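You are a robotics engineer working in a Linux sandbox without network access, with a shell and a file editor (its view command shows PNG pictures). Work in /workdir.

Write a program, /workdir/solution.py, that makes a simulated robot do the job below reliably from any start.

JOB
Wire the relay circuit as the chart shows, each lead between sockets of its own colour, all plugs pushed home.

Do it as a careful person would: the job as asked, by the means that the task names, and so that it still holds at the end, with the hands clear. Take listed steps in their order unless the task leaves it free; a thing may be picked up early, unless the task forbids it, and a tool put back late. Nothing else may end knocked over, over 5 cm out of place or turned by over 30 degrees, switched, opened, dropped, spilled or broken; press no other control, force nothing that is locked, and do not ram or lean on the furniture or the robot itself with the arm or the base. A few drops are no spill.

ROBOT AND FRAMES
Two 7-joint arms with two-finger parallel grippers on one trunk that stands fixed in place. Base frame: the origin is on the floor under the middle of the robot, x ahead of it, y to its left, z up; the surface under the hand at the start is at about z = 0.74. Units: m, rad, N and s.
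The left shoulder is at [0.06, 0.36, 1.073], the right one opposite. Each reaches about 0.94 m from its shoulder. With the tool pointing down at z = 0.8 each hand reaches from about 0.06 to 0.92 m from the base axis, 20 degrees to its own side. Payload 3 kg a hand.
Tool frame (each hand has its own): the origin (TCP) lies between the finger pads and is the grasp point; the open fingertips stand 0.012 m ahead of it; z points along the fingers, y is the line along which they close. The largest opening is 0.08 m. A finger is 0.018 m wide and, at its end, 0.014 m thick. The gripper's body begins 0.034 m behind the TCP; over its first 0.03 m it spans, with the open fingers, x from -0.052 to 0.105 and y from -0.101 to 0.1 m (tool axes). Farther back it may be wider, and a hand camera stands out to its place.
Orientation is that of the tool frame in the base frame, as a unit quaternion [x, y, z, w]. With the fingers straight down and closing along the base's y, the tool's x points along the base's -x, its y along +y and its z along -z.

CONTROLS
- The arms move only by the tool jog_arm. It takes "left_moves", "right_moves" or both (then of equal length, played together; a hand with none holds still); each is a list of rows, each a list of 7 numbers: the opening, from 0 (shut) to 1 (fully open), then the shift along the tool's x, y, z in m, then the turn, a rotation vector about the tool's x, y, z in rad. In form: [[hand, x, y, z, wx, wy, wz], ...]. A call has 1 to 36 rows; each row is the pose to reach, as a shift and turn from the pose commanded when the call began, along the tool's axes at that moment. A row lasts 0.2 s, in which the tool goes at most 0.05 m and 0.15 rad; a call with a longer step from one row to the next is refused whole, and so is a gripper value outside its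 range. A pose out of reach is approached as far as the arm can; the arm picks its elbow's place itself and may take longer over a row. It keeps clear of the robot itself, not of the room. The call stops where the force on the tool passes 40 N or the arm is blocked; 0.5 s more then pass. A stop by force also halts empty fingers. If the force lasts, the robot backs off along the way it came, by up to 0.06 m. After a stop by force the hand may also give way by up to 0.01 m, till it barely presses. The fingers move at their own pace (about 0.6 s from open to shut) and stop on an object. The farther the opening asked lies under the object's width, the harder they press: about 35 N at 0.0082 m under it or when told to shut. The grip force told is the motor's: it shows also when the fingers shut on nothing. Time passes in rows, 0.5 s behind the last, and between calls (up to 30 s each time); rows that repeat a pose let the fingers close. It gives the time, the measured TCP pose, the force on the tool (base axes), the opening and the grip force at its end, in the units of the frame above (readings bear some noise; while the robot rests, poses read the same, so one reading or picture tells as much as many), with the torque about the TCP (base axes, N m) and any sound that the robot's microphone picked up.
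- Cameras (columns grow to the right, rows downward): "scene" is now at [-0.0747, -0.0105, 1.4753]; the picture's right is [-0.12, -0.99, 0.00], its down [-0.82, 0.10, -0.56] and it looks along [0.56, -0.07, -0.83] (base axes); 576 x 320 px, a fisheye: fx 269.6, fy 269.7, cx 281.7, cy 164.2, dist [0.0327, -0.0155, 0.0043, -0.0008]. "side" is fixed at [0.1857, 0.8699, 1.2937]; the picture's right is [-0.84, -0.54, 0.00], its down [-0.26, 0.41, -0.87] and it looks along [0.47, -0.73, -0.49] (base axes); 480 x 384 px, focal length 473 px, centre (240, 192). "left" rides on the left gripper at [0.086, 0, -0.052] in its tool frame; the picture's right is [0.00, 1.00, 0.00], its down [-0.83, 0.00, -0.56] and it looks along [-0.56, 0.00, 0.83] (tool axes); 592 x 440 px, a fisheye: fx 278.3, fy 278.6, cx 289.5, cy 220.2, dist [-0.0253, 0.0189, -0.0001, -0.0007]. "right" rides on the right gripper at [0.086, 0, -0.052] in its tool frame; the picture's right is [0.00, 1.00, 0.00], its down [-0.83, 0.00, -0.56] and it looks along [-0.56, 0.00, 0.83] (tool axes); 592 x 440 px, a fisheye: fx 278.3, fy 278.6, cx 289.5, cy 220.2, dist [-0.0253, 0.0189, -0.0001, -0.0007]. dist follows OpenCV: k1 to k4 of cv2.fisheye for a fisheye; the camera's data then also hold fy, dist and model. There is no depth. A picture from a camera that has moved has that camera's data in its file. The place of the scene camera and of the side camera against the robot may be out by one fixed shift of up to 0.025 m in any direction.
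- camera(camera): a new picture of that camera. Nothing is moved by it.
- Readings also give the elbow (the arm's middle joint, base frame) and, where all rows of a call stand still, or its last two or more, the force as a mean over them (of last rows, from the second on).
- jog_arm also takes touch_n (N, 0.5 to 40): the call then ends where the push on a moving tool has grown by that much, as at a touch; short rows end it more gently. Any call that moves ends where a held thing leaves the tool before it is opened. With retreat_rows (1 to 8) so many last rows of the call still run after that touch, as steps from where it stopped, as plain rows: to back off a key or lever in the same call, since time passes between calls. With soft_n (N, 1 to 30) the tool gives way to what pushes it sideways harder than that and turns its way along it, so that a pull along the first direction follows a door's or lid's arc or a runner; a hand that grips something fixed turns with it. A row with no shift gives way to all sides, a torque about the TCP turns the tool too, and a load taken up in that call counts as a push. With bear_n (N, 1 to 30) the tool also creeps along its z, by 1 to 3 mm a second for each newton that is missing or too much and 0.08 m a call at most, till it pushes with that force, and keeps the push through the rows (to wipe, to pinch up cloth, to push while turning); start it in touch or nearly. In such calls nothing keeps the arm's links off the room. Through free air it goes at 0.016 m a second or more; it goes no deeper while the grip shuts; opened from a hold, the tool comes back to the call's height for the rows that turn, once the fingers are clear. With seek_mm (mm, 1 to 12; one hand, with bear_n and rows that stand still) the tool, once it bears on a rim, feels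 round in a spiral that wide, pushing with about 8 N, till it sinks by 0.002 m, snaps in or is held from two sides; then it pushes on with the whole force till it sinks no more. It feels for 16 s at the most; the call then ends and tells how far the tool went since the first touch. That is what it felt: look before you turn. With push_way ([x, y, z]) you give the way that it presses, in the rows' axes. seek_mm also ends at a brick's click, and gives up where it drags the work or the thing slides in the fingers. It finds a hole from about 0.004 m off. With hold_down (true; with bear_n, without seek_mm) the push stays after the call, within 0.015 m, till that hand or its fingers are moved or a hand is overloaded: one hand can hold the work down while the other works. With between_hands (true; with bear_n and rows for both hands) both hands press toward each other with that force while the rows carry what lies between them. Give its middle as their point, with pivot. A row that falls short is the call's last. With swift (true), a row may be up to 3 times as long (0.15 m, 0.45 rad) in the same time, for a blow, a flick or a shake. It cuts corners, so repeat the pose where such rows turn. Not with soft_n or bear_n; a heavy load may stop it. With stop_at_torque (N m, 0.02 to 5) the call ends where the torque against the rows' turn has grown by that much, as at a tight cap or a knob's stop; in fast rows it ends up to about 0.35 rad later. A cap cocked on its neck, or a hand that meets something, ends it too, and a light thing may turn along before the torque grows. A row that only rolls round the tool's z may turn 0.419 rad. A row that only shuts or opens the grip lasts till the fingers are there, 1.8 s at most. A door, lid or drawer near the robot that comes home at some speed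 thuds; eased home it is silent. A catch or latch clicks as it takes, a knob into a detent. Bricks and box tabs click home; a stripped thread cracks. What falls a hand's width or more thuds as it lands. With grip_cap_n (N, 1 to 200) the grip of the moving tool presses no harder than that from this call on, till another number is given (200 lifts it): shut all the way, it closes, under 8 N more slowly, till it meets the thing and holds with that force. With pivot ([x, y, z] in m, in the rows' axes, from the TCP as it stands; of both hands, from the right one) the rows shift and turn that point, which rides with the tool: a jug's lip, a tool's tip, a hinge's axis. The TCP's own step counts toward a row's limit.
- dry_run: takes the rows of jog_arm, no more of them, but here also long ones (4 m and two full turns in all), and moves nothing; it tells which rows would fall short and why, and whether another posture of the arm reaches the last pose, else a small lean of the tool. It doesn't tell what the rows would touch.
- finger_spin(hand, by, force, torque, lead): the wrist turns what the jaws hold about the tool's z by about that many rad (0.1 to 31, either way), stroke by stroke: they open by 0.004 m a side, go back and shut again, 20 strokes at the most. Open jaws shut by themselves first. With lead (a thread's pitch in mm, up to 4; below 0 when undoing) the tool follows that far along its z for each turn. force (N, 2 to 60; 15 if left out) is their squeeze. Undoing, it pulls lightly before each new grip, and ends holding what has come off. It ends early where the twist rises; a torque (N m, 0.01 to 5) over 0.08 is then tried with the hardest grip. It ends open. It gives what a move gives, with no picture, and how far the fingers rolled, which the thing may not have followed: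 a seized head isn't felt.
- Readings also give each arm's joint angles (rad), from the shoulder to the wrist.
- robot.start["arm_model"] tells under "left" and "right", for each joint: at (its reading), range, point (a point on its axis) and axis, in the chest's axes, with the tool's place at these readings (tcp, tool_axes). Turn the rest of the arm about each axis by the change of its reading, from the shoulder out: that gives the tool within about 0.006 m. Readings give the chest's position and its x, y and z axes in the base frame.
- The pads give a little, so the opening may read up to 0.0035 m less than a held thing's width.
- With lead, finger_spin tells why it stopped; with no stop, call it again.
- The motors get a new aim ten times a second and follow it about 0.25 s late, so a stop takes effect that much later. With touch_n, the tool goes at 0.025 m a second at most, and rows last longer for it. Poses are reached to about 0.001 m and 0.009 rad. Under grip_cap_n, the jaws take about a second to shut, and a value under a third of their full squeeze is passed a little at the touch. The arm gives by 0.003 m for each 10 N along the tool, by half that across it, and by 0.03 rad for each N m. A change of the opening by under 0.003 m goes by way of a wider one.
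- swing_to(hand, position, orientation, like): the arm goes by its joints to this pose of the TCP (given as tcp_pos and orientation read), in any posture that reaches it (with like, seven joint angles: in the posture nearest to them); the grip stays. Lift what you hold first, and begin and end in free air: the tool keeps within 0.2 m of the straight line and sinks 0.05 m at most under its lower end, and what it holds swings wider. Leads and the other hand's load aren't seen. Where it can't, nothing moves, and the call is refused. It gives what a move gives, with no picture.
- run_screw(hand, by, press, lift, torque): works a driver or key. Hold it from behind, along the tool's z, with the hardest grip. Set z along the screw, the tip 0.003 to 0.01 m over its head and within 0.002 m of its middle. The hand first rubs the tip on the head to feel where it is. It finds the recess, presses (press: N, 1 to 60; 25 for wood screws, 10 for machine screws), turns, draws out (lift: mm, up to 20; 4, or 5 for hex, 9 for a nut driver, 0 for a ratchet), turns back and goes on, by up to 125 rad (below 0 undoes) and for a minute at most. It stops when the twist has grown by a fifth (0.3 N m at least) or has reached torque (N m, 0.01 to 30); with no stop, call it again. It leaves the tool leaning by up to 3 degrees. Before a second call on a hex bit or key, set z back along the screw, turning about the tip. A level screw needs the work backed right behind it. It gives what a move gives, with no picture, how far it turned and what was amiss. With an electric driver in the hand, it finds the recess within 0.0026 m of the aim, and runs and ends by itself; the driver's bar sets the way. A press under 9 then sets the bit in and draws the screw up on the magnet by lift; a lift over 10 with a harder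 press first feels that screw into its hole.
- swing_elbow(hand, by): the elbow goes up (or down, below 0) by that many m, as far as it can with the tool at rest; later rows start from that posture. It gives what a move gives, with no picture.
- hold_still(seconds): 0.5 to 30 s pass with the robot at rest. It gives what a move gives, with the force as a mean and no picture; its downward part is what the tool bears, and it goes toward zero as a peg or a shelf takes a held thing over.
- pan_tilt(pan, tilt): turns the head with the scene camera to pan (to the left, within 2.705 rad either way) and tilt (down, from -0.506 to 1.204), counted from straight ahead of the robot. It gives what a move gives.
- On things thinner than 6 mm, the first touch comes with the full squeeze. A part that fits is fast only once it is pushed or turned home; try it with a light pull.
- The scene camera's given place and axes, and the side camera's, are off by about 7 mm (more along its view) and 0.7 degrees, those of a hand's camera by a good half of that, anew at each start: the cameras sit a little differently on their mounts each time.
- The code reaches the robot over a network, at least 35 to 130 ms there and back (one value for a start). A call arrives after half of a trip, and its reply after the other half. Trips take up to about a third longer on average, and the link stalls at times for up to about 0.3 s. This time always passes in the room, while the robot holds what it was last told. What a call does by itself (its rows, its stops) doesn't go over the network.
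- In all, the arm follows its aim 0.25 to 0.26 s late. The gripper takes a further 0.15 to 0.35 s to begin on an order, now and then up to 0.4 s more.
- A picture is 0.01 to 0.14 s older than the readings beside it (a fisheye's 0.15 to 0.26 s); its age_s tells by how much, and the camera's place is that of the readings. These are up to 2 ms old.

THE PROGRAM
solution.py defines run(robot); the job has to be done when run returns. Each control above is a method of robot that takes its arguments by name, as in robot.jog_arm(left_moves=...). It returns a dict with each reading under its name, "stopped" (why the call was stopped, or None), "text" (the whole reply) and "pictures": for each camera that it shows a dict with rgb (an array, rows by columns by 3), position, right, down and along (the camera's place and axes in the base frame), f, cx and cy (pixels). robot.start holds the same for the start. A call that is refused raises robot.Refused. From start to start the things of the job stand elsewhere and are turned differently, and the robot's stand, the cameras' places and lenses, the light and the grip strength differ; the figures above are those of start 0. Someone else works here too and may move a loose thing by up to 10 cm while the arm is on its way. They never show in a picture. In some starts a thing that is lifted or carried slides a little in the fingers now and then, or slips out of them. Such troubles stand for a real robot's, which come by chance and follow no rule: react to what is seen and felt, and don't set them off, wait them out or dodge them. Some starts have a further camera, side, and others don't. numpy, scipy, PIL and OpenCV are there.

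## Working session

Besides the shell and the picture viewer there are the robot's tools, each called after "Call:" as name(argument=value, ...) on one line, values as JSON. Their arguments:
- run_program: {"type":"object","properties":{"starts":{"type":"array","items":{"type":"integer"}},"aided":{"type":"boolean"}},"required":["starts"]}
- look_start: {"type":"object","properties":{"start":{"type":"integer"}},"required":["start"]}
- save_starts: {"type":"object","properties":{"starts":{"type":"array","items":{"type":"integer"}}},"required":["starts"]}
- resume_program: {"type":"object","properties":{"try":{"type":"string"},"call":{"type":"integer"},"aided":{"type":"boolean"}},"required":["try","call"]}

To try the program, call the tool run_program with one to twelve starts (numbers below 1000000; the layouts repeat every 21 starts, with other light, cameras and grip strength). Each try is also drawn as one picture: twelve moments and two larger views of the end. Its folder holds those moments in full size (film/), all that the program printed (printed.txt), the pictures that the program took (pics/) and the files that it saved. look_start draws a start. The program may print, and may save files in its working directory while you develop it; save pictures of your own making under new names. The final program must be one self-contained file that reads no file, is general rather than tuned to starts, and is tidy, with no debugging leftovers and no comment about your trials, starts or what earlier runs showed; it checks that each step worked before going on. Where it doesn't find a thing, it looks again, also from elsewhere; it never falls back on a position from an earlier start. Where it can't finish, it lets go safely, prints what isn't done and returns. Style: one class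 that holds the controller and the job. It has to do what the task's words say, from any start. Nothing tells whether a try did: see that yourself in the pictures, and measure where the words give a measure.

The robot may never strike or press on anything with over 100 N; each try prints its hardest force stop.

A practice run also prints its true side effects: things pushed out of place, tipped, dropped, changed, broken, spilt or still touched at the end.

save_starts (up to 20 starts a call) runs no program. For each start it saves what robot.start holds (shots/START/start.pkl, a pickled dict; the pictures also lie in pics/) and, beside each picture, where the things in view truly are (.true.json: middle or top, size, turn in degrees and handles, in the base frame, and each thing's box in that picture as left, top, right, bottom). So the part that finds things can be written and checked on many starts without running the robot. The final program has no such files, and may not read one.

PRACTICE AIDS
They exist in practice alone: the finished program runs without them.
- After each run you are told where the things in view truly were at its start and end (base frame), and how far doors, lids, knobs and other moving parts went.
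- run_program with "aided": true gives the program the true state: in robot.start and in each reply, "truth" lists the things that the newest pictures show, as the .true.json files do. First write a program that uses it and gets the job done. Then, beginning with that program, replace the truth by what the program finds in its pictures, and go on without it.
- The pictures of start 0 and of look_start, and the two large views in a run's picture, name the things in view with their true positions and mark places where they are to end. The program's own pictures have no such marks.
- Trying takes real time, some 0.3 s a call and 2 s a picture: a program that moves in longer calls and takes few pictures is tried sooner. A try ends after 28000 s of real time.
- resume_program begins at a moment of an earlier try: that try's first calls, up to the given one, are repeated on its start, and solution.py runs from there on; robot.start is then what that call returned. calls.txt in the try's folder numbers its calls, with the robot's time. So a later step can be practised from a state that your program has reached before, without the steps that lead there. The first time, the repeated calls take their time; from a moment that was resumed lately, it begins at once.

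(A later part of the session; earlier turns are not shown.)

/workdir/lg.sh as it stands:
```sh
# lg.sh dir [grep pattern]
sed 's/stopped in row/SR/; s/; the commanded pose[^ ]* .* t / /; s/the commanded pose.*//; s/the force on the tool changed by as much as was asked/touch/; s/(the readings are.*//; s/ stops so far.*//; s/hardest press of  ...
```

```bash
cd /workdir; sh lg.sh runs/024_start75 . 140 | awk '/\[299\]/,/\[470\]/' | grep -v "look_from\|swing\|settle" | sed 's/^   //' | cut -c1-110 | head -130
```

```text
[299] lower t=583.7 L6 [0.3867, -0.1006, 0.7558] F[0.0, -0.3, -0.2] op11.6 elb0.21 q[0.5, 0.7, 0.4, -0.1, 0.6]
[300] grip t=584.9 L1 [0.3867, -0.1006, 0.7558] F[0.16, -0.09, -0.14] op20.8 elb0.21 q[0.5, 0.7, 0.4, -0.1, 0.
[301] let_go t=585.9 L2 [0.3865, -0.1003, 0.8057] F[0.2, 0.2, 0.4] op20.8 elb0.22 q[0.5, 0.6, 0.4, -0.0, 0.7] 
[307] look_closely t=598.2 R13 [0.3921, -0.0976, 0.8226] F[0.41, -0.18, -0.73] op49.8 elb-0.3 q[0.2, 0.4, 0.2,
[308] shot 55 right look_closely/take_head
[309] pick t=600.0 R3 [0.3937, -0.0961, 0.7796] F[-0.6, 0.6, 0.0] op25.8 elb-0.29 q[0.2, 0.5, 0.2, 0.6, 1.0]  
[311] lower t=603.8 R14 [0.3946, -0.0983, 0.755] F[0.6, 0.0, 0.0] op25.8 elb-0.29 q[0.2, 0.6, 0.2, 0.6, 0.9] S
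[312] grip t=605.0 R1 [0.3946, -0.0983, 0.755] F[0.33, -0.32, 0.08] op11.8 elb-0.28 q[0.2, 0.6, 0.2, 0.6, 0.9]
[313] pick t=606.9 R3 [0.3937, -0.0974, 0.8159] F[-0.9, -0.5, 0.1] op11.8 elb-0.3 q[0.2, 0.4, 0.2, 0.6, 1.1]  
[314] plug_in t=612.0 R18 [0.5351, 0.0014, 0.9202] F[0.0, -0.4, 0.2] op11.8 elb-0.12 q[1.9, 0.7, -1.2, -0.3, -
[317] shot 57 right measure_grip/connect
[319] descend t=622.6 R5 [0.6604, 0.0024, 0.8895] F[-0.4, 0.4, -0.2] op11.8 elb-0.12 q[1.3, 0.8, -0.9, -0.3, -
[320] descend t=623.4 R1 [0.6628, 0.0006, 0.8597] F[-0.6, 0.9, 0.2] op11.8 elb-0.11 q[1.3, 0.9, -0.8, -0.3, -0
[321] push_home t=624.4 R2 [0.664, 0.0029, 0.8449] F[0.4, 0.1, -0.5] op11.8 elb-0.1 q[1.3, 0.9, -0.8, -0.3, -0
[324] push_home t=630.3 R3 [0.6624, 0.0023, 0.8247] F[-0.53, -0.54, 5.68] op11.8 elb-0.09 q[1.3, 1.0, -0.8, -0
DEPTH [-0.0003  0.0005 -0.0003] snap
[325] grip t=631.7 R1 [0.6624, 0.0023, 0.8247] F[-0.01, -0.02, 0.23] op20.5 elb-0.09 q[1.3, 1.0, -0.8, -0.2, -
[326] plug_in t=632.8 R2 [0.6277, 0.0022, 0.8585] F[-0.3, -0.1, 0.4] op20.5 elb-0.09 q[1.5, 0.9, -0.9, -0.2, -
[327] plug_in t=634.6 R6 [0.5948, 0.0034, 1.0082] F[0.1, -0.1, -0.2] op20.5 elb-0.16 q[1.8, 0.5, -1.2, -0.3, 0
[332] look_closely t=649.2 L18 [0.4773, 0.061, 0.8262] F[0.36, -0.23, 0.08] op49.7 elb0.26 q[0.4, 0.4, 0.2, -0
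[333] shot 59 left look_closely/take_tail
[334] pick t=651.2 L3 [0.4788, 0.0575, 0.7796] F[-0.7, -0.2, 0.1] op25.6 elb0.24 q[0.4, 0.5, 0.2, -0.5, 0.7]  
[335] lower t=653.7 L8 [0.4803, 0.0585, 0.7541] F[-0.4, -1.2, 0.3] op25.6 elb0.24 q[0.5, 0.6, 0.2, -0.5, 0.7] 
[336] grip t=655.0 L1 [0.4803, 0.0586, 0.7541] F[-0.11, 0.17, 0.06] op11.6 elb0.24 q[0.5, 0.6, 0.2, -0.5, 0.7]
[337] pick t=656.3 L4 [0.4796, 0.0578, 0.814] F[0.1, 0.6, -0.1] op11.6 elb0.26 q[0.4, 0.4, 0.2, -0.4, 0.8]  
[338] set_down t=661.7 L24 [0.3711, 0.0016, 0.7803] F[-0.2, 0.1, 0.9] op11.6 elb0.24 q[0.5, 0.5, 0.3, 0.1, 0.6
[339] lower t=663.7 L7 [0.371, 0.0023, 0.7547] F[0.8, 0.6, -0.4] op11.6 elb0.23 q[0.5, 0.5, 0.3, 0.1, 0.5]  
[340] grip t=664.9 L1 [0.3705, 0.0024, 0.7547] F[0.07, -0.22, 0.02] op20.9 elb0.23 q[0.5, 0.5, 0.3, 0.1, 0.5] 
[341] let_go t=665.8 L2 [0.3708, 0.0014, 0.8047] F[-0.3, 0.0, 0.1] op20.9 elb0.25 q[0.5, 0.4, 0.3, 0.1, 0.6]  
[346] look_closely t=673.6 L11 [0.4628, 0.0176, 0.8245] F[0.11, -0.21, -0.08] op50.0 elb0.25 q[0.4, 0.5, 0.3, 
[347] shot 61 left look_closely/take_tail
[348] pick t=675.4 L3 [0.4631, 0.0147, 0.7803] F[-0.1, 0.3, 0.7] op25.7 elb0.24 q[0.4, 0.6, 0.3, -0.4, 0.8]  
[349] lower t=677.9 L8 [0.4637, 0.0162, 0.7544] F[0.1, -0.4, -0.6] op25.7 elb0.23 q[0.4, 0.6, 0.3, -0.4, 0.8] 
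[350] grip t=679.1 L1 [0.4637, 0.0162, 0.7545] F[-0.16, -0.03, 0.36] op12.0 elb0.23 q[0.4, 0.6, 0.3, -0.4, 0.8
[351] pick t=680.5 L4 [0.4631, 0.018, 0.8146] F[0.1, -0.9, -0.6] op12.0 elb0.25 q[0.4, 0.5, 0.3, -0.3, 0.8]  
[352] set_down t=685.3 L21 [0.3702, 0.0002, 0.7784] F[-0.4, -0.4, 1.4] op12.0 elb0.24 q[0.4, 0.5, 0.3, 0.1, 0.
[353] lower t=687.2 L7 [0.3697, -0.0004, 0.7559] F[-0.1, -0.8, 0.3] op12.0 elb0.23 q[0.5, 0.5, 0.3, 0.0, 0.5] 
[354] swivel t=688.4 L3 [0.3702, -0.0002, 0.7559] F[0.19, 0.12, -0.12] op12.4 elb0.23 q[0.5, 0.5, 0.3, 0.0, 0.
[355] swivel t=691.4 L12 [0.3704, 0.0004, 0.7548] F[0.0, 0.3, 1.0] op12.5 elb0.25 q[0.3, 0.8, 0.4, 0.2, 1.2]  
[356] swivel t=692.8 L4 [0.3705, 0.0003, 0.7549] F[-0.03, -0.31, 0.58] op11.7 elb0.25 q[0.3, 0.8, 0.4, 0.2, 1.
[357] swivel t=694.0 L3 [0.3705, 0.0005, 0.8154] F[-0.5, 0.0, -0.3] op11.7 elb0.27 q[0.2, 0.7, 0.5, 0.3, 1.3] 
[358] plug_in t=699.4 L18 [0.5345, 0.094, 0.9207] F[0.3, -0.4, 0.1] op11.7 elb0.14 q[1.8, 0.6, -1.2, 0.1, -0.3
[361] shot 63 left measure_grip/connect
[364] shot 65 left measure_grip/connect
[367] shot 67 left measure_grip/connect
RELAY 11 to SUPPLY 24V b: the plug sits badly in the fingers
[369] set_down t=717.9 L19 [0.3675, 0.0032, 0.7786] F[-1.0, 0.3, -0.2] op11.9 elb0.12 q[1.2, 0.8, -0.6, 0.9, 1
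[370] lower t=719.6 L6 [0.3693, 0.0026, 0.7577] F[1.0, 0.6, -0.2] op11.9 elb0.11 q[1.2, 0.8, -0.6, 0.9, 1.5]  
[371] grip t=721.1 L1 [0.369, 0.0026, 0.7579] F[-0.03, 0.15, -0.02] op20.9 elb0.11 q[1.2, 0.8, -0.6, 0.9, 1.5]
[372] let_go t=722.1 L2 [0.3688, 0.0044, 0.807] F[0.7, 0.2, 0.8] op20.9 elb0.13 q[1.3, 0.7, -0.6, 0.8, 1.5]  
[378] look_closely t=735.2 L12 [0.4541, 0.0286, 0.8259] F[0.41, 0.19, -0.91] op49.9 elb0.19 q[0.6, 0.7, 0.2, -
[379] shot 69 left look_closely/take_tail
[380] pick t=737.0 L3 [0.4539, 0.0309, 0.7789] F[-0.2, 0.4, 0.5] op25.7 elb0.18 q[0.7, 0.8, 0.1, -0.3, 1.5]  
[381] lower t=739.6 L13 [0.4549, 0.0295, 0.7551] F[0.0, 0.1, 0.1] op25.7 elb0.17 q[0.7, 0.9, 0.1, -0.3, 1.4] S
[382] grip t=740.8 L1 [0.4549, 0.0295, 0.755] F[0.16, 0.02, -0.01] op11.8 elb0.17 q[0.7, 0.9, 0.1, -0.3, 1.4] 
[383] pick t=741.9 L3 [0.4544, 0.0286, 0.8126] F[0.2, -0.7, -0.5] op11.8 elb0.18 q[0.7, 0.7, 0.2, -0.3, 1.5]  
[384] plug_in t=747.6 L21 [0.5356, 0.0971, 0.9221] F[-0.6, -0.3, 0.5] op11.7 elb0.14 q[1.8, 0.6, -1.3, -0.1, -
[387] shot 71 left measure_grip/connect
[390] shot 73 left measure_grip/connect
[393] shot 75 left measure_grip/connect
RELAY 11 to SUPPLY 24V b: the plug sits badly in the fingers
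[395] set_down t=766.0 L19 [0.3712, 0.004, 0.7808] F[0.6, -0.9, 1.1] op11.6 elb0.12 q[1.2, 0.8, -0.6, 0.8, 1.4
[396] lower t=768.0 L7 [0.3703, 0.0034, 0.7554] F[-0.6, 0.4, -0.4] op11.6 elb0.12 q[1.2, 0.8, -0.6, 0.8, 1.4] 
[397] grip t=769.5 L1 [0.3704, 0.0034, 0.7554] F[0.01, -0.05, 0.14] op21.8 elb0.12 q[1.2, 0.8, -0.6, 0.8, 1.4]
[398] let_go t=770.4 L2 [0.3701, 0.0039, 0.8046] F[0.2, -0.9, -0.5] op21.8 elb0.14 q[1.2, 0.7, -0.6, 0.8, 1.4]
[404] look_closely t=783.1 L12 [0.4582, 0.0361, 0.8253] F[-0.01, 0.03, -0.31] op49.6 elb0.19 q[0.7, 0.7, 0.1, 
[405] shot 77 left look_closely/take_tail
[406] pick t=784.9 L3 [0.4548, 0.0344, 0.7791] F[0.7, 0.4, 0.0] op21.6 elb0.18 q[0.7, 0.8, 0.1, -0.3, 1.5]  
[408] lower t=788.2 L13 [0.4552, 0.0363, 0.7549] F[0.1, -0.8, -0.1] op21.6 elb0.17 q[0.7, 0.9, 0.1, -0.3, 1.4]
[409] grip t=789.4 L1 [0.4552, 0.0364, 0.7549] F[0.32, -0.45, -0.2] op11.9 elb0.17 q[0.7, 0.9, 0.1, -0.3, 1.4]
[410] pick t=790.6 L3 [0.4532, 0.0357, 0.8161] F[0.4, -0.6, -0.1] op11.9 elb0.19 q[0.6, 0.7, 0.1, -0.3, 1.5]  
[411] plug_in t=796.0 L20 [0.5363, 0.0956, 0.9214] F[0.1, 1.9, 0.1] op11.9 elb0.14 q[1.8, 0.6, -1.2, -0.0, -0.
[414] shot 79 left measure_grip/connect
[417] shot 81 left measure_grip/connect
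[420] shot 83 left measure_grip/connect
RELAY 11 to SUPPLY 24V b: the plug sits badly in the fingers
[422] set_down t=814.2 L19 [0.368, 0.0049, 0.7807] F[0.5, -0.4, -0.2] op11.9 elb0.13 q[1.2, 0.7, -0.6, 0.8, 1.
[423] lower t=816.5 L7 [0.3712, 0.004, 0.755] F[0.7, 0.1, -0.2] op11.9 elb0.12 q[1.2, 0.8, -0.6, 0.9, 1.4] SR 
[424] grip t=817.7 L1 [0.3712, 0.0039, 0.7551] F[0.16, 0.12, 0.41] op20.8 elb0.12 q[1.2, 0.8, -0.6, 0.9, 1.4] 
[425] let_go t=818.8 L2 [0.3703, 0.0023, 0.8073] F[0.0, -1.1, 0.4] op20.8 elb0.13 q[1.3, 0.7, -0.6, 0.8, 1.4] 
[431] look_closely t=832.2 L11 [0.4408, 0.0404, 0.8238] F[0.05, 0.11, 0.2] op49.7 elb0.25 q[0.5, 0.4, 0.2, -0.
[432] shot 85 left look_closely/take_tail
[433] pick t=834.1 L3 [0.4488, 0.035, 0.7786] F[-0.6, -0.4, 0.5] op25.7 elb0.23 q[0.6, 0.5, 0.1, -0.2, 0.7]  
[435] lower t=837.0 L8 [0.4506, 0.0351, 0.7549] F[0.3, -1.1, 0.1] op25.7 elb0.21 q[0.6, 0.6, 0.1, -0.2, 0.7]  
[436] grip t=838.2 L1 [0.4507, 0.035, 0.7544] F[-0.02, 0.07, 0.11] op11.5 elb0.21 q[0.6, 0.6, 0.1, -0.2, 0.7] 
[437] pick t=839.6 L4 [0.4512, 0.038, 0.816] F[0.3, -0.4, -0.9] op11.5 elb0.24 q[0.6, 0.4, 0.1, -0.2, 0.8]  
[438] set_down t=844.5 L22 [0.3691, -0.0014, 0.7821] F[0.2, -0.6, -0.3] op11.5 elb0.23 q[0.6, 0.4, 0.2, 0.2, 0
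[439] lower t=846.7 L7 [0.3703, -0.0008, 0.7544] F[0.7, 0.4, 0.3] op11.5 elb0.22 q[0.6, 0.5, 0.2, 0.2, 0.5] SR
[440] grip t=847.9 L1 [0.3703, -0.0008, 0.7544] F[-0.11, 0.29, 0.06] op20.6 elb0.22 q[0.6, 0.5, 0.2, 0.2, 0.5]
[441] let_go t=848.9 L2 [0.3705, 0.001, 0.8041] F[-0.6, -0.9, -0.2] op20.6 elb0.24 q[0.6, 0.4, 0.2, 0.2, 0.6] 
[446] look_closely t=856.2 L11 [0.4527, 0.0061, 0.8246] F[-0.2, 0.07, 0.08] op49.5 elb0.18 q[0.6, 0.8, 0.2, -0
[447] shot 87 left look_closely/take_tail
[448] pick t=857.8 L3 [0.4525, 0.0103, 0.7815] F[-0.8, 0.4, -0.3] op25.6 elb0.18 q[0.6, 0.8, 0.1, -0.2, 1.5]  
[450] lower t=861.3 L14 [0.4537, 0.0075, 0.755] F[-0.3, -0.5, 0.7] op25.6 elb0.17 q[0.7, 0.9, 0.1, -0.2, 1.5] 
[451] grip t=862.7 L1 [0.4537, 0.0074, 0.7551] F[0.08, 0.05, 0.46] op11.5 elb0.17 q[0.7, 0.9, 0.1, -0.2, 1.5] 
[452] pick t=863.9 L3 [0.4526, 0.007, 0.816] F[1.0, 0.3, 0.0] op11.5 elb0.18 q[0.6, 0.8, 0.2, -0.2, 1.6]  
[453] plug_in t=869.2 L19 [0.5366, 0.0945, 0.9206] F[0.7, 0.1, 0.0] op11.5 elb0.14 q[1.8, 0.6, -1.2, -0.0, -0.
[456] shot 89 left measure_grip/connect
[459] shot 91 left measure_grip/connect
[462] shot 93 left measure_grip/connect
RELAY 11 to SUPPLY 24V b: the plug sits badly in the fingers
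[464] set_down t=888.0 L19 [0.3701, 0.0026, 0.7798] F[1.0, 0.3, -0.6] op11.5 elb0.12 q[1.2, 0.8, -0.6, 0.8, 1.
[465] lower t=890.0 L7 [0.3712, 0.0021, 0.7567] F[-0.6, -0.4, -1.0] op11.5 elb0.11 q[1.2, 0.8, -0.6, 0.9, 1.4]
[466] grip t=891.1 L1 [0.3712, 0.0021, 0.7566] F[0.08, -0.02, -0.18] op21.6 elb0.11 q[1.2, 0.8, -0.6, 0.9, 1.4
[467] let_go t=892.1 L2 [0.3695, 0.0029, 0.8084] F[0.0, -0.5, 0.4] op21.6 elb0.13 q[1.3, 0.7, -0.6, 0.8, 1.4] 
real 1954
```

```bash
cd /workdir; for d in runs/020_* runs/022_*; do sh lg.sh $d "FIT|sits bad|swivel" 100 | grep -B4 "sits bad" | grep -v "^--" | awk -v d=$d '{print substr(d,6), $0}' | grep -v swivel | grep -B1 "sits bad" | grep FIT; done
```

```text
020_start44 FIT [ 0.0141 -0.      0.0182] 57.76252667421522 25
020_start44 FIT [ 0.0172 -0.      0.0279] 45.747750251960184 26
020_start44 FIT [ 0.0126 -0.      0.0151] 59.8313024983192 27
020_start44 FIT [ 0.014  -0.      0.0154] 58.72984301675888 25
020_start44 FIT [0.0123 0.     0.015 ] 58.35906420024504 27
020_start44 FIT [ 0.0133 -0.      0.0153] 58.868857811824164 25
020_start44 FIT [ 0.0131 -0.      0.0153] 57.40402268970877 26
020_start47 FIT [0.0063 0.     0.0159] 49.04642889017701 27
020_start52 FIT [0.0118 0.     0.0171] 57.48984219398979 27
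020_start52 FIT [0.0058 0.     0.0171] 48.07614414105725 28
020_start57 FIT [0.0116 0.     0.0215] 60.93530987688665 27
020_start57 FIT [0.0147 0.     0.0169] 56.30780422936756 22
020_start59 FIT [0.0115 0.     0.0158] 57.382111472857986 20
020_start61 FIT [ 0.0079 -0.      0.0171] 71.98638920215164 27
022_start70 FIT [0.0104 0.     0.0147] 56.79993503299641 27
022_start81 FIT [0.0125 0.     0.015 ] 58.213255277965025 27
022_start82 FIT [0.0185 0.     0.0291] 46.88115114998911 26
022_start83 FIT [0.0063 0.     0.0253] 24.958841629409676 24
```

```bash
cd /workdir; for d in runs/013_* runs/016_* runs/017_* runs/020_* runs/022_* runs/023_* runs/024_*; do python3 - $d <<'E'
import sys,re,collections
d=sys.argv[1]; out=collections.defaultdict(list)
for l in open(d+'/log.txt'):
    m=re.match(r'\s+\[(\d+)\] (\w+)',l)
    if not m: continue
    for e in re.findall(r'elb(-?[\d.]+)',l):
        e=float(e)
        if e<-0.47 or e>0.55: out[m[2]].append(e)
if out: print(d[5:],{k:(len(v),max(v,key=abs)) for k,v in out.items()})
E
done
```

```text
013_start4 {'plug_in': (2, -0.52), 'push_home': (2, -0.49), 'settle': (3, -0.49), 'grip': (1, -0.49)}
020_start44 {'set_down': (1, -0.51), 'grip': (1, -0.51), 'swing': (1, -0.51)}
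022_start83 {'descend': (19, -0.57), 'push_home': (6, -0.53), 'settle': (7, -0.52), 'plug_in': (6, -0.55), 'sweep': (9, -0.57), 'recover': (1, -0.57), 'grip': (1, -0.57), 'swing': (6, -0.57)}
023_start59 {'plug_in': (12, -0.53), 'swing': (2, -0.5), 'reseat': (4, -0.48), 'descend': (30, -0.56), 'push_home': (9, -0.53), 'settle': (5, -0.53), 'sweep': (9, -0.55)}
024_start45 {'lay_out': (2, -0.5)}
024_start46 {'set_down': (1, -0.52), 'lower': (1, -0.52), 'grip': (1, -0.52), 'let_go': (1, -0.52), 'swing': (1, -0.54), 'lay_out': (2, -0.52)}
024_start83 {'set_down': (1, -0.52), 'lower': (1, -0.51), 'grip': (1, -0.51), 'let_go': (1, -0.52), 'swing': (1, -0.53)}
```

```bash
cd /workdir; sh lg.sh runs/022_start83 . 130 | grep -v "shot \|look_from\|settle\| L[0-9]" | awk '/\[41[0-9]\]/,/\[496\]/' | sed 's/^   //; s/ F\[[^]]*\]//' | cut -c1-105; echo ...; sh lg.sh runs/022_start83 . 130 | grep -v "shot \|look_from\|settle\| L[0-9]" | awk '/\[90[0-9]\]/,/\[929\]/' | sed 's/^   //; s/ F\[[^]]*\]//' | cut -c1-105
```

```text
[414] descend t=758.6 R8 [0.6073, -0.1451, 1.1398] op12.1 elb-0.19 q[2.2, 0.6, -1.8, 0.7, 0.3]  
[415] descend t=760.4 R6 [0.7725, -0.2042, 1.1275] op12.1 elb-0.21 q[1.2, 0.5, -1.1, 0.6, 0.3]  
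[416] descend t=762.3 R7 [0.7659, -0.1548, 0.9388] op12.1 elb-0.18 q[0.9, 0.7, -0.5, 0.8, -0.1]  
[417] descend t=764.1 R6 [0.6144, -0.0986, 0.9191] op12.1 elb-0.16 q[1.3, 0.6, -0.6, 1.0, -0.3]  
[418] descend t=765.0 R2 [0.6131, -0.0984, 0.8841] op12.1 elb-0.17 q[1.1, 0.6, -0.4, 0.9, -0.4]  
[419] descend t=765.8 R1 [0.6111, -0.098, 0.8535] op12.1 elb-0.16 q[1.0, 0.7, -0.3, 0.8, -0.5]  
[420] sweep t=767.0 R3 [0.6134, -0.0989, 0.8378] op12.1 elb-0.16 q[1.0, 0.7, -0.3, 0.8, -0.5]  
[421] sweep t=774.7 R36 [0.5854, -0.1249, 0.8371] op12.1 elb-0.18 q[0.9, 0.6, -0.2, 0.7, -0.6]  
[422] sweep t=780.3 R25 [0.6133, -0.0987, 0.8377] op12.1 elb-0.15 q[1.0, 0.7, -0.4, 0.7, -0.5]  
[423] push_home t=781.0 R1 [0.613, -0.0988, 0.8389] op12.1 elb-0.15 q[1.0, 0.7, -0.4, 0.7, -0.5]  
[424] push_home t=792.5 R3 [0.612, -0.0966, 0.8217] op12.1 elb-0.15 q[1.0, 0.8, -0.4, 0.7, -0.5] SR 3: it
DEPTH [-0.0008  0.0018  0.0025] None
[425] plug_in t=794.5 R7 [0.6121, -0.0962, 0.8512] op12.1 elb-0.15 q[1.1, 0.7, -0.4, 0.7, -0.5]  
[426] plug_in t=796.0 R5 [0.5363, -0.1004, 0.9199] op12.1 elb-0.18 q[1.5, 0.4, -0.7, 1.0, -0.4]  
FIT [ 0.007  -0.      0.0193] 44.891887425020144 29
[432] descend t=807.9 R8 [0.6094, -0.1459, 1.139] op12.1 elb-0.15 q[2.1, 0.7, -1.8, 1.0, 0.4]  
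[433] descend t=809.7 R6 [0.7718, -0.204, 1.1253] op12.1 elb-0.17 q[1.3, 0.7, -1.3, 1.0, 0.4]  
[434] descend t=811.6 R7 [0.7682, -0.1532, 0.9388] op12.1 elb-0.14 q[1.1, 0.9, -0.8, 1.3, 0.1]  
[435] descend t=813.5 R6 [0.6103, -0.0983, 0.9211] op12.1 elb-0.13 q[1.5, 0.7, -0.8, 1.9, -0.1]  
[436] descend t=814.5 R2 [0.6124, -0.0988, 0.8857] op12.1 elb-0.09 q[1.5, 0.9, -0.9, 2.1, -0.0]  
[437] descend t=815.5 R2 [0.6122, -0.0978, 0.8523] op12.1 elb-0.07 q[1.6, 1.0, -0.9, 2.2, 0.1]  
[438] sweep t=817.0 R5 [0.6334, -0.1081, 0.8378] op12.1 elb-0.07 q[1.5, 1.0, -0.9, 2.2, 0.1]  
[439] sweep t=824.8 R36 [0.5899, -0.0906, 0.8354] op12.1 elb-0.06 q[1.6, 1.0, -0.9, 2.2, 0.1]  
[440] sweep t=826.3 R5 [0.6127, -0.0979, 0.8375] op12.1 elb-0.06 q[1.6, 1.0, -0.9, 2.2, 0.1]  
[441] push_home t=827.1 R1 [0.6119, -0.0979, 0.8374] op12.1 elb-0.06 q[1.6, 1.0, -0.9, 2.2, 0.1]  
[442] push_home t=837.0 R3 [0.6101, -0.0974, 0.8211] op12.1 elb-0.05 q[1.6, 1.1, -1.0, 2.3, 0.1] SR 3: it
DEPTH [-0.002   0.001   0.0024] None
[443] plug_in t=839.0 R7 [0.6097, -0.0975, 0.8509] op12.1 elb-0.06 q[1.6, 1.0, -1.0, 2.2, 0.1]  
[444] plug_in t=840.6 R5 [0.5349, -0.0963, 0.9206] op12.1 elb-0.11 q[1.8, 0.7, -1.1, 2.1, -0.1]  
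FIT [0.0067 0.     0.0191] 43.62113910385757 28
[449] descend t=852.2 R8 [0.6089, -0.148, 1.1393] op12.1 elb-0.12 q[2.1, 0.9, -1.8, 1.1, 0.5]  
[450] descend t=854.1 R6 [0.7748, -0.2032, 1.1244] op12.1 elb-0.14 q[1.4, 0.8, -1.3, 1.1, 0.5]  
[451] descend t=856.0 R7 [0.7656, -0.1556, 0.9405] op12.1 elb-0.11 q[1.2, 1.0, -1.0, 1.5, 0.3]  
[452] descend t=857.8 R6 [0.6116, -0.0984, 0.9196] op12.1 elb-0.11 q[1.6, 0.8, -1.0, 1.7, 0.0]  
[453] descend t=858.8 R2 [0.613, -0.0985, 0.8831] op12.1 elb-0.08 q[1.6, 0.9, -1.0, 1.9, 0.1]  
[454] descend t=859.5 R1 [0.6137, -0.0971, 0.8543] op12.1 elb-0.07 q[1.6, 1.0, -1.0, 2.0, 0.1]  
[455] sweep t=861.1 R5 [0.6328, -0.0894, 0.8352] op12.1 elb-0.06 q[1.5, 1.1, -0.9, 2.0, 0.1]  
[456] sweep t=868.9 R36 [0.5904, -0.1084, 0.8377] op12.1 elb-0.06 q[1.7, 1.1, -1.0, 2.2, 0.2]  
[457] sweep t=870.4 R5 [0.6131, -0.0991, 0.8357] op12.1 elb-0.06 q[1.6, 1.1, -1.0, 2.1, 0.1]  
[458] push_home t=871.2 R1 [0.612, -0.098, 0.8366] op12.1 elb-0.06 q[1.6, 1.1, -1.0, 2.1, 0.1]  
[463] push_home t=877.6 R3 [0.6128, -0.0978, 0.8216] op12.1 elb-0.05 q[1.6, 1.2, -1.0, 2.3, 0.2] SR 3: it
DEPTH [0.0003 0.0006 0.0031] None
[464] plug_in t=879.6 R7 [0.6133, -0.0992, 0.8513] op12.1 elb-0.06 q[1.6, 1.1, -1.0, 2.2, 0.2]  
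VALVE Y+ to RELAY 14: the plug didn't go home in RELAY 14
[465] recover t=881.5 R7 [0.6132, -0.0982, 0.9105] op12.1 elb-0.09 q[1.6, 0.9, -1.0, 1.9, 0.1]  
[466] set_down t=886.2 R20 [0.3718, -0.1727, 0.7804] op12.1 elb-0.11 q[1.4, 0.8, -0.9, 0.8, 1.5]  
[467] lower t=888.1 R7 [0.3722, -0.172, 0.7568] op12.1 elb-0.11 q[1.3, 0.9, -0.9, 0.9, 1.4]  
[468] grip t=889.3 R1 [0.3719, -0.1724, 0.7571] op21.4 elb-0.11 q[1.3, 0.9, -0.9, 0.9, 1.4]  
[469] let_go t=890.3 R2 [0.3707, -0.1722, 0.8076] op21.4 elb-0.12 q[1.4, 0.7, -1.0, 0.8, 1.5]  
[470] swing t=891.9 R5 [0.3716, -0.1718, 0.9999] op21.4 elb-0.22 q[1.9, 0.4, -1.6, 0.5, 1.7]  
[471] swing t=895.9 R0 [0.5205, -0.4302, 1.0403] op21.4 elb-0.37 q[-0.1, -0.1, -0.1, -0.0, 1.3]  
[472] swing t=897.4 R0 [0.4345, -0.1102, 1.0024] op21.4 elb-0.33 q[0.3, -0.1, 0.3, 0.1, 1.1]  
[475] look_closely t=902.3 R14 [0.3773, -0.1509, 0.824] op50.1 elb-0.28 q[0.3, 0.4, 0.3, -0.2, 1.3]  
[477] pick t=903.8 R3 [0.3796, -0.1528, 0.7798] op25.9 elb-0.26 q[0.3, 0.6, 0.3, -0.2, 1.2]  
[478] lower t=906.7 R14 [0.3807, -0.1528, 0.7551] op25.9 elb-0.26 q[0.3, 0.6, 0.3, -0.3, 1.2] SR 12: touc
[479] grip t=907.8 R1 [0.3807, -0.1528, 0.7551] op12.0 elb-0.26 q[0.3, 0.6, 0.3, -0.3, 1.2]  
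[480] pick t=909.0 R3 [0.3808, -0.1534, 0.8162] op12.0 elb-0.27 q[0.3, 0.5, 0.3, -0.2, 1.3]  
[481] plug_in t=914.4 R18 [0.536, -0.0989, 0.9185] op12.2 elb-0.14 q[1.8, 0.6, -1.3, -0.2, -0.3]  
FIT [ 0.0062 -0.      0.0254] 24.939006519552578 25
FIT [ 0.0062 -0.      0.0251] 24.86146684085696 22
FIT [0.0063 0.     0.0253] 24.958841629409676 24
VALVE Y+ to RELAY 14: the plug sits badly in the fingers
[492] set_down t=932.5 R20 [0.3727, -0.1697, 0.7802] op12.2 elb-0.45 q[2.6, -0.8, -2.2, -0.4, 1.1]  
[493] lower t=934.3 R7 [0.3714, -0.1709, 0.7598] op12.2 elb-0.45 q[2.6, -0.8, -2.3, -0.4, 1.1] SR 6: touc
[494] grip t=935.5 R1 [0.3713, -0.1708, 0.761] op21.4 elb-0.45 q[2.6, -0.8, -2.3, -0.4, 1.1]  
[495] let_go t=936.4 R2 [0.3716, -0.1709, 0.8095] op21.4 elb-0.46 q[2.5, -0.7, -2.1, -0.3, 1.2]  
[496] swing t=938.0 R5 [0.3731, -0.1698, 1.0004] op21.4 elb-0.44 q[2.0, -0.4, -1.5, -0.0, 1.6]  
...
[900] push_home t=1858.2 R3 [0.6101, -0.0991, 0.8362] op12.1 elb-0.06 q[1.5, 1.1, -1.0, -0.1, -0.6]  
[902] push_home t=1877.5 R3 [0.611, -0.0982, 0.8196] op12.1 elb-0.05 q[1.6, 1.2, -1.0, 0.0, -0.6]   right
DEPTH [-0.0004  0.0002  0.002 ] None
[903] plug_in t=1879.5 R7 [0.6138, -0.1005, 0.8458] op12.1 elb-0.05 q[1.6, 1.2, -1.1, -0.0, -0.6]  
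VALVE Y+ to RELAY 14: the plug didn't go home in RELAY 14
[904] recover t=1881.2 R6 [0.6124, -0.1017, 0.9054] op12.1 elb-0.08 q[1.6, 1.0, -1.2, -0.1, -0.5]  
[905] set_down t=1886.2 R22 [0.3718, -0.1711, 0.7776] op12.1 elb-0.18 q[1.1, 0.6, -0.6, 0.6, 1.3]  
[906] lower t=1888.0 R6 [0.3724, -0.1716, 0.7609] op12.1 elb-0.17 q[1.1, 0.7, -0.6, 0.7, 1.3]  
[907] grip t=1889.1 R1 [0.3724, -0.1715, 0.7605] op20.8 elb-0.17 q[1.1, 0.7, -0.6, 0.7, 1.3]  
[908] let_go t=1890.1 R2 [0.3728, -0.1704, 0.8091] op20.8 elb-0.19 q[1.1, 0.5, -0.7, 0.6, 1.3]  
[909] swing t=1891.6 R5 [0.3722, -0.1718, 1.0014] op20.8 elb-0.33 q[1.2, -0.0, -0.8, 0.3, 1.6]  
[910] swing t=1894.5 R0 [0.5198, -0.4306, 1.0402] op20.8 elb-0.37 q[0.1, -0.1, -0.2, -0.0, 1.3]  
[911] swing t=1896.1 R0 [0.4345, -0.1107, 1.0024] op20.8 elb-0.32 q[0.2, -0.1, 0.3, 0.1, 1.1]  
[914] look_closely t=1902.8 R22 [0.4559, -0.1548, 0.8257] op49.8 elb-0.26 q[0.4, 0.4, 0.3, -0.9, 1.2]  
[916] pick t=1904.3 R3 [0.4567, -0.1565, 0.7804] op25.9 elb-0.25 q[0.4, 0.5, 0.3, -1.0, 1.1]  
[918] lower t=1907.6 R13 [0.4563, -0.153, 0.7551] op25.9 elb-0.24 q[0.4, 0.6, 0.3, -1.0, 1.1] SR 10: touc
[919] grip t=1909.1 R1 [0.4563, -0.153, 0.755] op12.2 elb-0.24 q[0.4, 0.6, 0.3, -1.0, 1.1]  
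[920] pick t=1910.3 R3 [0.4558, -0.1529, 0.8147] op12.2 elb-0.26 q[0.4, 0.4, 0.3, -0.9, 1.2]  
[921] plug_in t=1917.4 R26 [0.5359, -0.0987, 0.9213] op12.1 elb-0.14 q[1.8, 0.6, -1.3, -0.2, -0.3]  
FIT [ 0.0105 -0.      0.0221] 45.03670660978629 29
[926] descend t=1928.3 R8 [0.6065, -0.1476, 1.1394] op12.2 elb-0.27 q[2.5, 0.3, -2.2, -0.2, 0.2]  
[927] descend t=1930.3 R6 [0.774, -0.2014, 1.1258] op12.2 elb-0.42 q[2.4, -0.5, -2.1, -1.2, 0.5]  
[928] descend t=1932.3 R7 [0.7656, -0.1542, 0.9395] op12.2 elb-0.45 q[2.6, -0.9, -2.1, -1.9, 0.6]  
[929] descend t=1934.1 R6 [0.615, -0.1, 0.9247] op12.2 elb-0.45 q[2.4, -0.7, -1.9, -2.0, 0.8]  
```

```bash
cd /workdir; cat > eb3.py <<'E'
import sys,re,glob,numpy as np,collections
rows=[]
for f in sorted(sum([glob.glob(f'runs/{r}_*/log.txt') for r in sys.argv[1:]],[])):
    L=[]
    for l in open(f):
        m=re.match(r'\s+\[(\d+)\] (\w+) .*? ([LR])\d+ \[([^\]]*)\] .*? elb(-?[\d.]+) q\[([^\]]*)\]',l)
        if m: L.append((m[2],m[3],eval(m[4]),float(m[5]),eval(m[6]),m[1]))
    for i in range(1,len(L)-2):
        if L[i][0]=='descend' and L[i-1][0]!='descend' and L[i][2][2]>1.05:
            s=1 if L[i][1]=='L' else -1
            rows.append((s*L[i][3],s*L[i+1][3],s*L[i+2][3],L[i][1],L[i][4][:3],L[i+1][4][:3],L[i][2],f.split('/')[1],L[i][5]))
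print(len(rows),collections.Counter(r[3] for r in rows))
for r in sorted(rows,reverse=True)[:25]: print(r)
print(np.percentile([r[0] for r in rows],[5,25,50,75,95]))
E
python3 eb3.py 022 024
```

```text
120 Counter({'L': 63, 'R': 57})
(0.57, 0.54, 0.52, 'R', (2.0, -1.1, -1.2), (2.2, -1.1, -1.5), (0.6086, -0.1475, 1.1391), '022_start83', '943')
(0.57, 0.53, 0.52, 'R', (2.1, -1.1, -1.2), (2.3, -1.2, -1.4), (0.61, -0.147, 1.1373), '022_start83', '965')
(0.57, 0.53, 0.52, 'R', (2.1, -1.2, -1.2), (2.3, -1.2, -1.4), (0.6086, -0.1467, 1.14), '022_start83', '982')
(0.37, 0.26, 0.21, 'R', (1.7, -0.1, -1.4), (0.7, 0.4, -0.6), (0.6594, -0.1455, 1.1391), '022_start82', '438')
(0.34, 0.31, 0.23, 'R', (0.5, -0.2, 0.0), (0.4, 0.3, -0.1), (0.5595, -0.0643, 1.1331), '022_start65', '452')
(0.34, 0.27, 0.19, 'R', (0.9, -0.1, -0.3), (0.7, 0.4, -0.4), (0.5584, -0.0256, 1.1367), '022_start68', '478')
(0.34, 0.26, 0.19, 'R', (0.9, -0.1, -0.3), (0.7, 0.4, -0.4), (0.5558, -0.0228, 1.1369), '022_start70', '619')
(0.34, 0.26, 0.18, 'R', (1.3, -0.1, -0.8), (0.7, 0.5, -0.5), (0.6089, -0.0631, 1.1338), '022_start81', '551')
(0.32, 0.3, 0.2, 'R', (0.7, -0.0, -0.2), (0.5, 0.3, -0.2), (0.6097, -0.0487, 1.1313), '022_start74', '249')
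(0.32, 0.25, 0.2, 'R', (1.3, 0.0, -0.9), (0.7, 0.5, -0.5), (0.657, -0.096, 1.1374), '022_start81', '460')
(0.32, 0.2, 0.18, 'L', (1.8, 0.0, -1.2), (0.9, 0.6, -0.6), (0.6088, 0.0272, 1.1385), '022_start81', '625')
(0.31, 0.28, 0.21, 'R', (0.7, 0.0, -0.1), (0.5, 0.4, -0.1), (0.6092, -0.0156, 1.1364), '024_start65', '442')
(0.31, 0.28, 0.21, 'R', (0.7, 0.0, -0.1), (0.5, 0.4, -0.1), (0.6083, -0.0158, 1.1364), '024_start65', '309')
(0.31, 0.27, 0.2, 'R', (0.9, 0.1, -0.5), (0.6, 0.5, -0.3), (0.6579, -0.0652, 1.1369), '024_start61', '232')
(0.31, 0.23, 0.16, 'R', (1.5, 0.0, -0.9), (0.8, 0.5, -0.5), (0.6085, -0.023, 1.1389), '022_start82', '589')
(0.31, 0.2, 0.18, 'L', (1.7, 0.0, -1.1), (0.9, 0.7, -0.6), (0.6094, 0.0273, 1.1389), '022_start66', '494')
(0.3, 0.4, 0.41, 'R', (2.4, 0.1, -1.9), (2.6, -0.6, -2.1), (0.6109, -0.0648, 1.1377), '024_start83', '248')
(0.3, 0.26, 0.2, 'R', (1.0, 0.1, -0.6), (0.6, 0.5, -0.4), (0.6576, -0.0642, 1.1387), '024_start61', '362')
(0.29, 0.4, 0.41, 'R', (2.4, 0.2, -1.9), (2.6, -0.6, -2.1), (0.6103, -0.0654, 1.137), '024_start46', '204')
(0.29, 0.23, 0.15, 'R', (1.3, 0.1, -0.7), (0.9, 0.5, -0.6), (0.6084, 0.0128, 1.1373), '022_start74', '171')
(0.29, 0.22, 0.19, 'L', (1.4, 0.1, -0.9), (0.8, 0.6, -0.5), (0.6577, 0.0643, 1.1383), '022_start82', '287')
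(0.28, 0.28, 0.2, 'R', (2.8, 0.4, -2.4), (0.8, 0.3, -0.7), (0.5611, -0.164, 1.1312), '022_start74', '465')
(0.28, 0.27, 0.18, 'R', (2.7, 0.4, -2.3), (0.9, 0.3, -0.7), (0.5596, -0.1145, 1.1337), '022_start68', '376')
(0.28, 0.26, 0.19, 'R', (0.9, 0.2, -0.4), (0.6, 0.5, -0.3), (0.6606, -0.0159, 1.137), '024_start45', '243')
(0.28, 0.25, 0.18, 'R', (1.0, 0.2, -0.5), (0.6, 0.5, -0.3), (0.6572, -0.016, 1.1376), '024_start45', '362')
[0.12  0.2   0.235 0.27  0.34 ]
```

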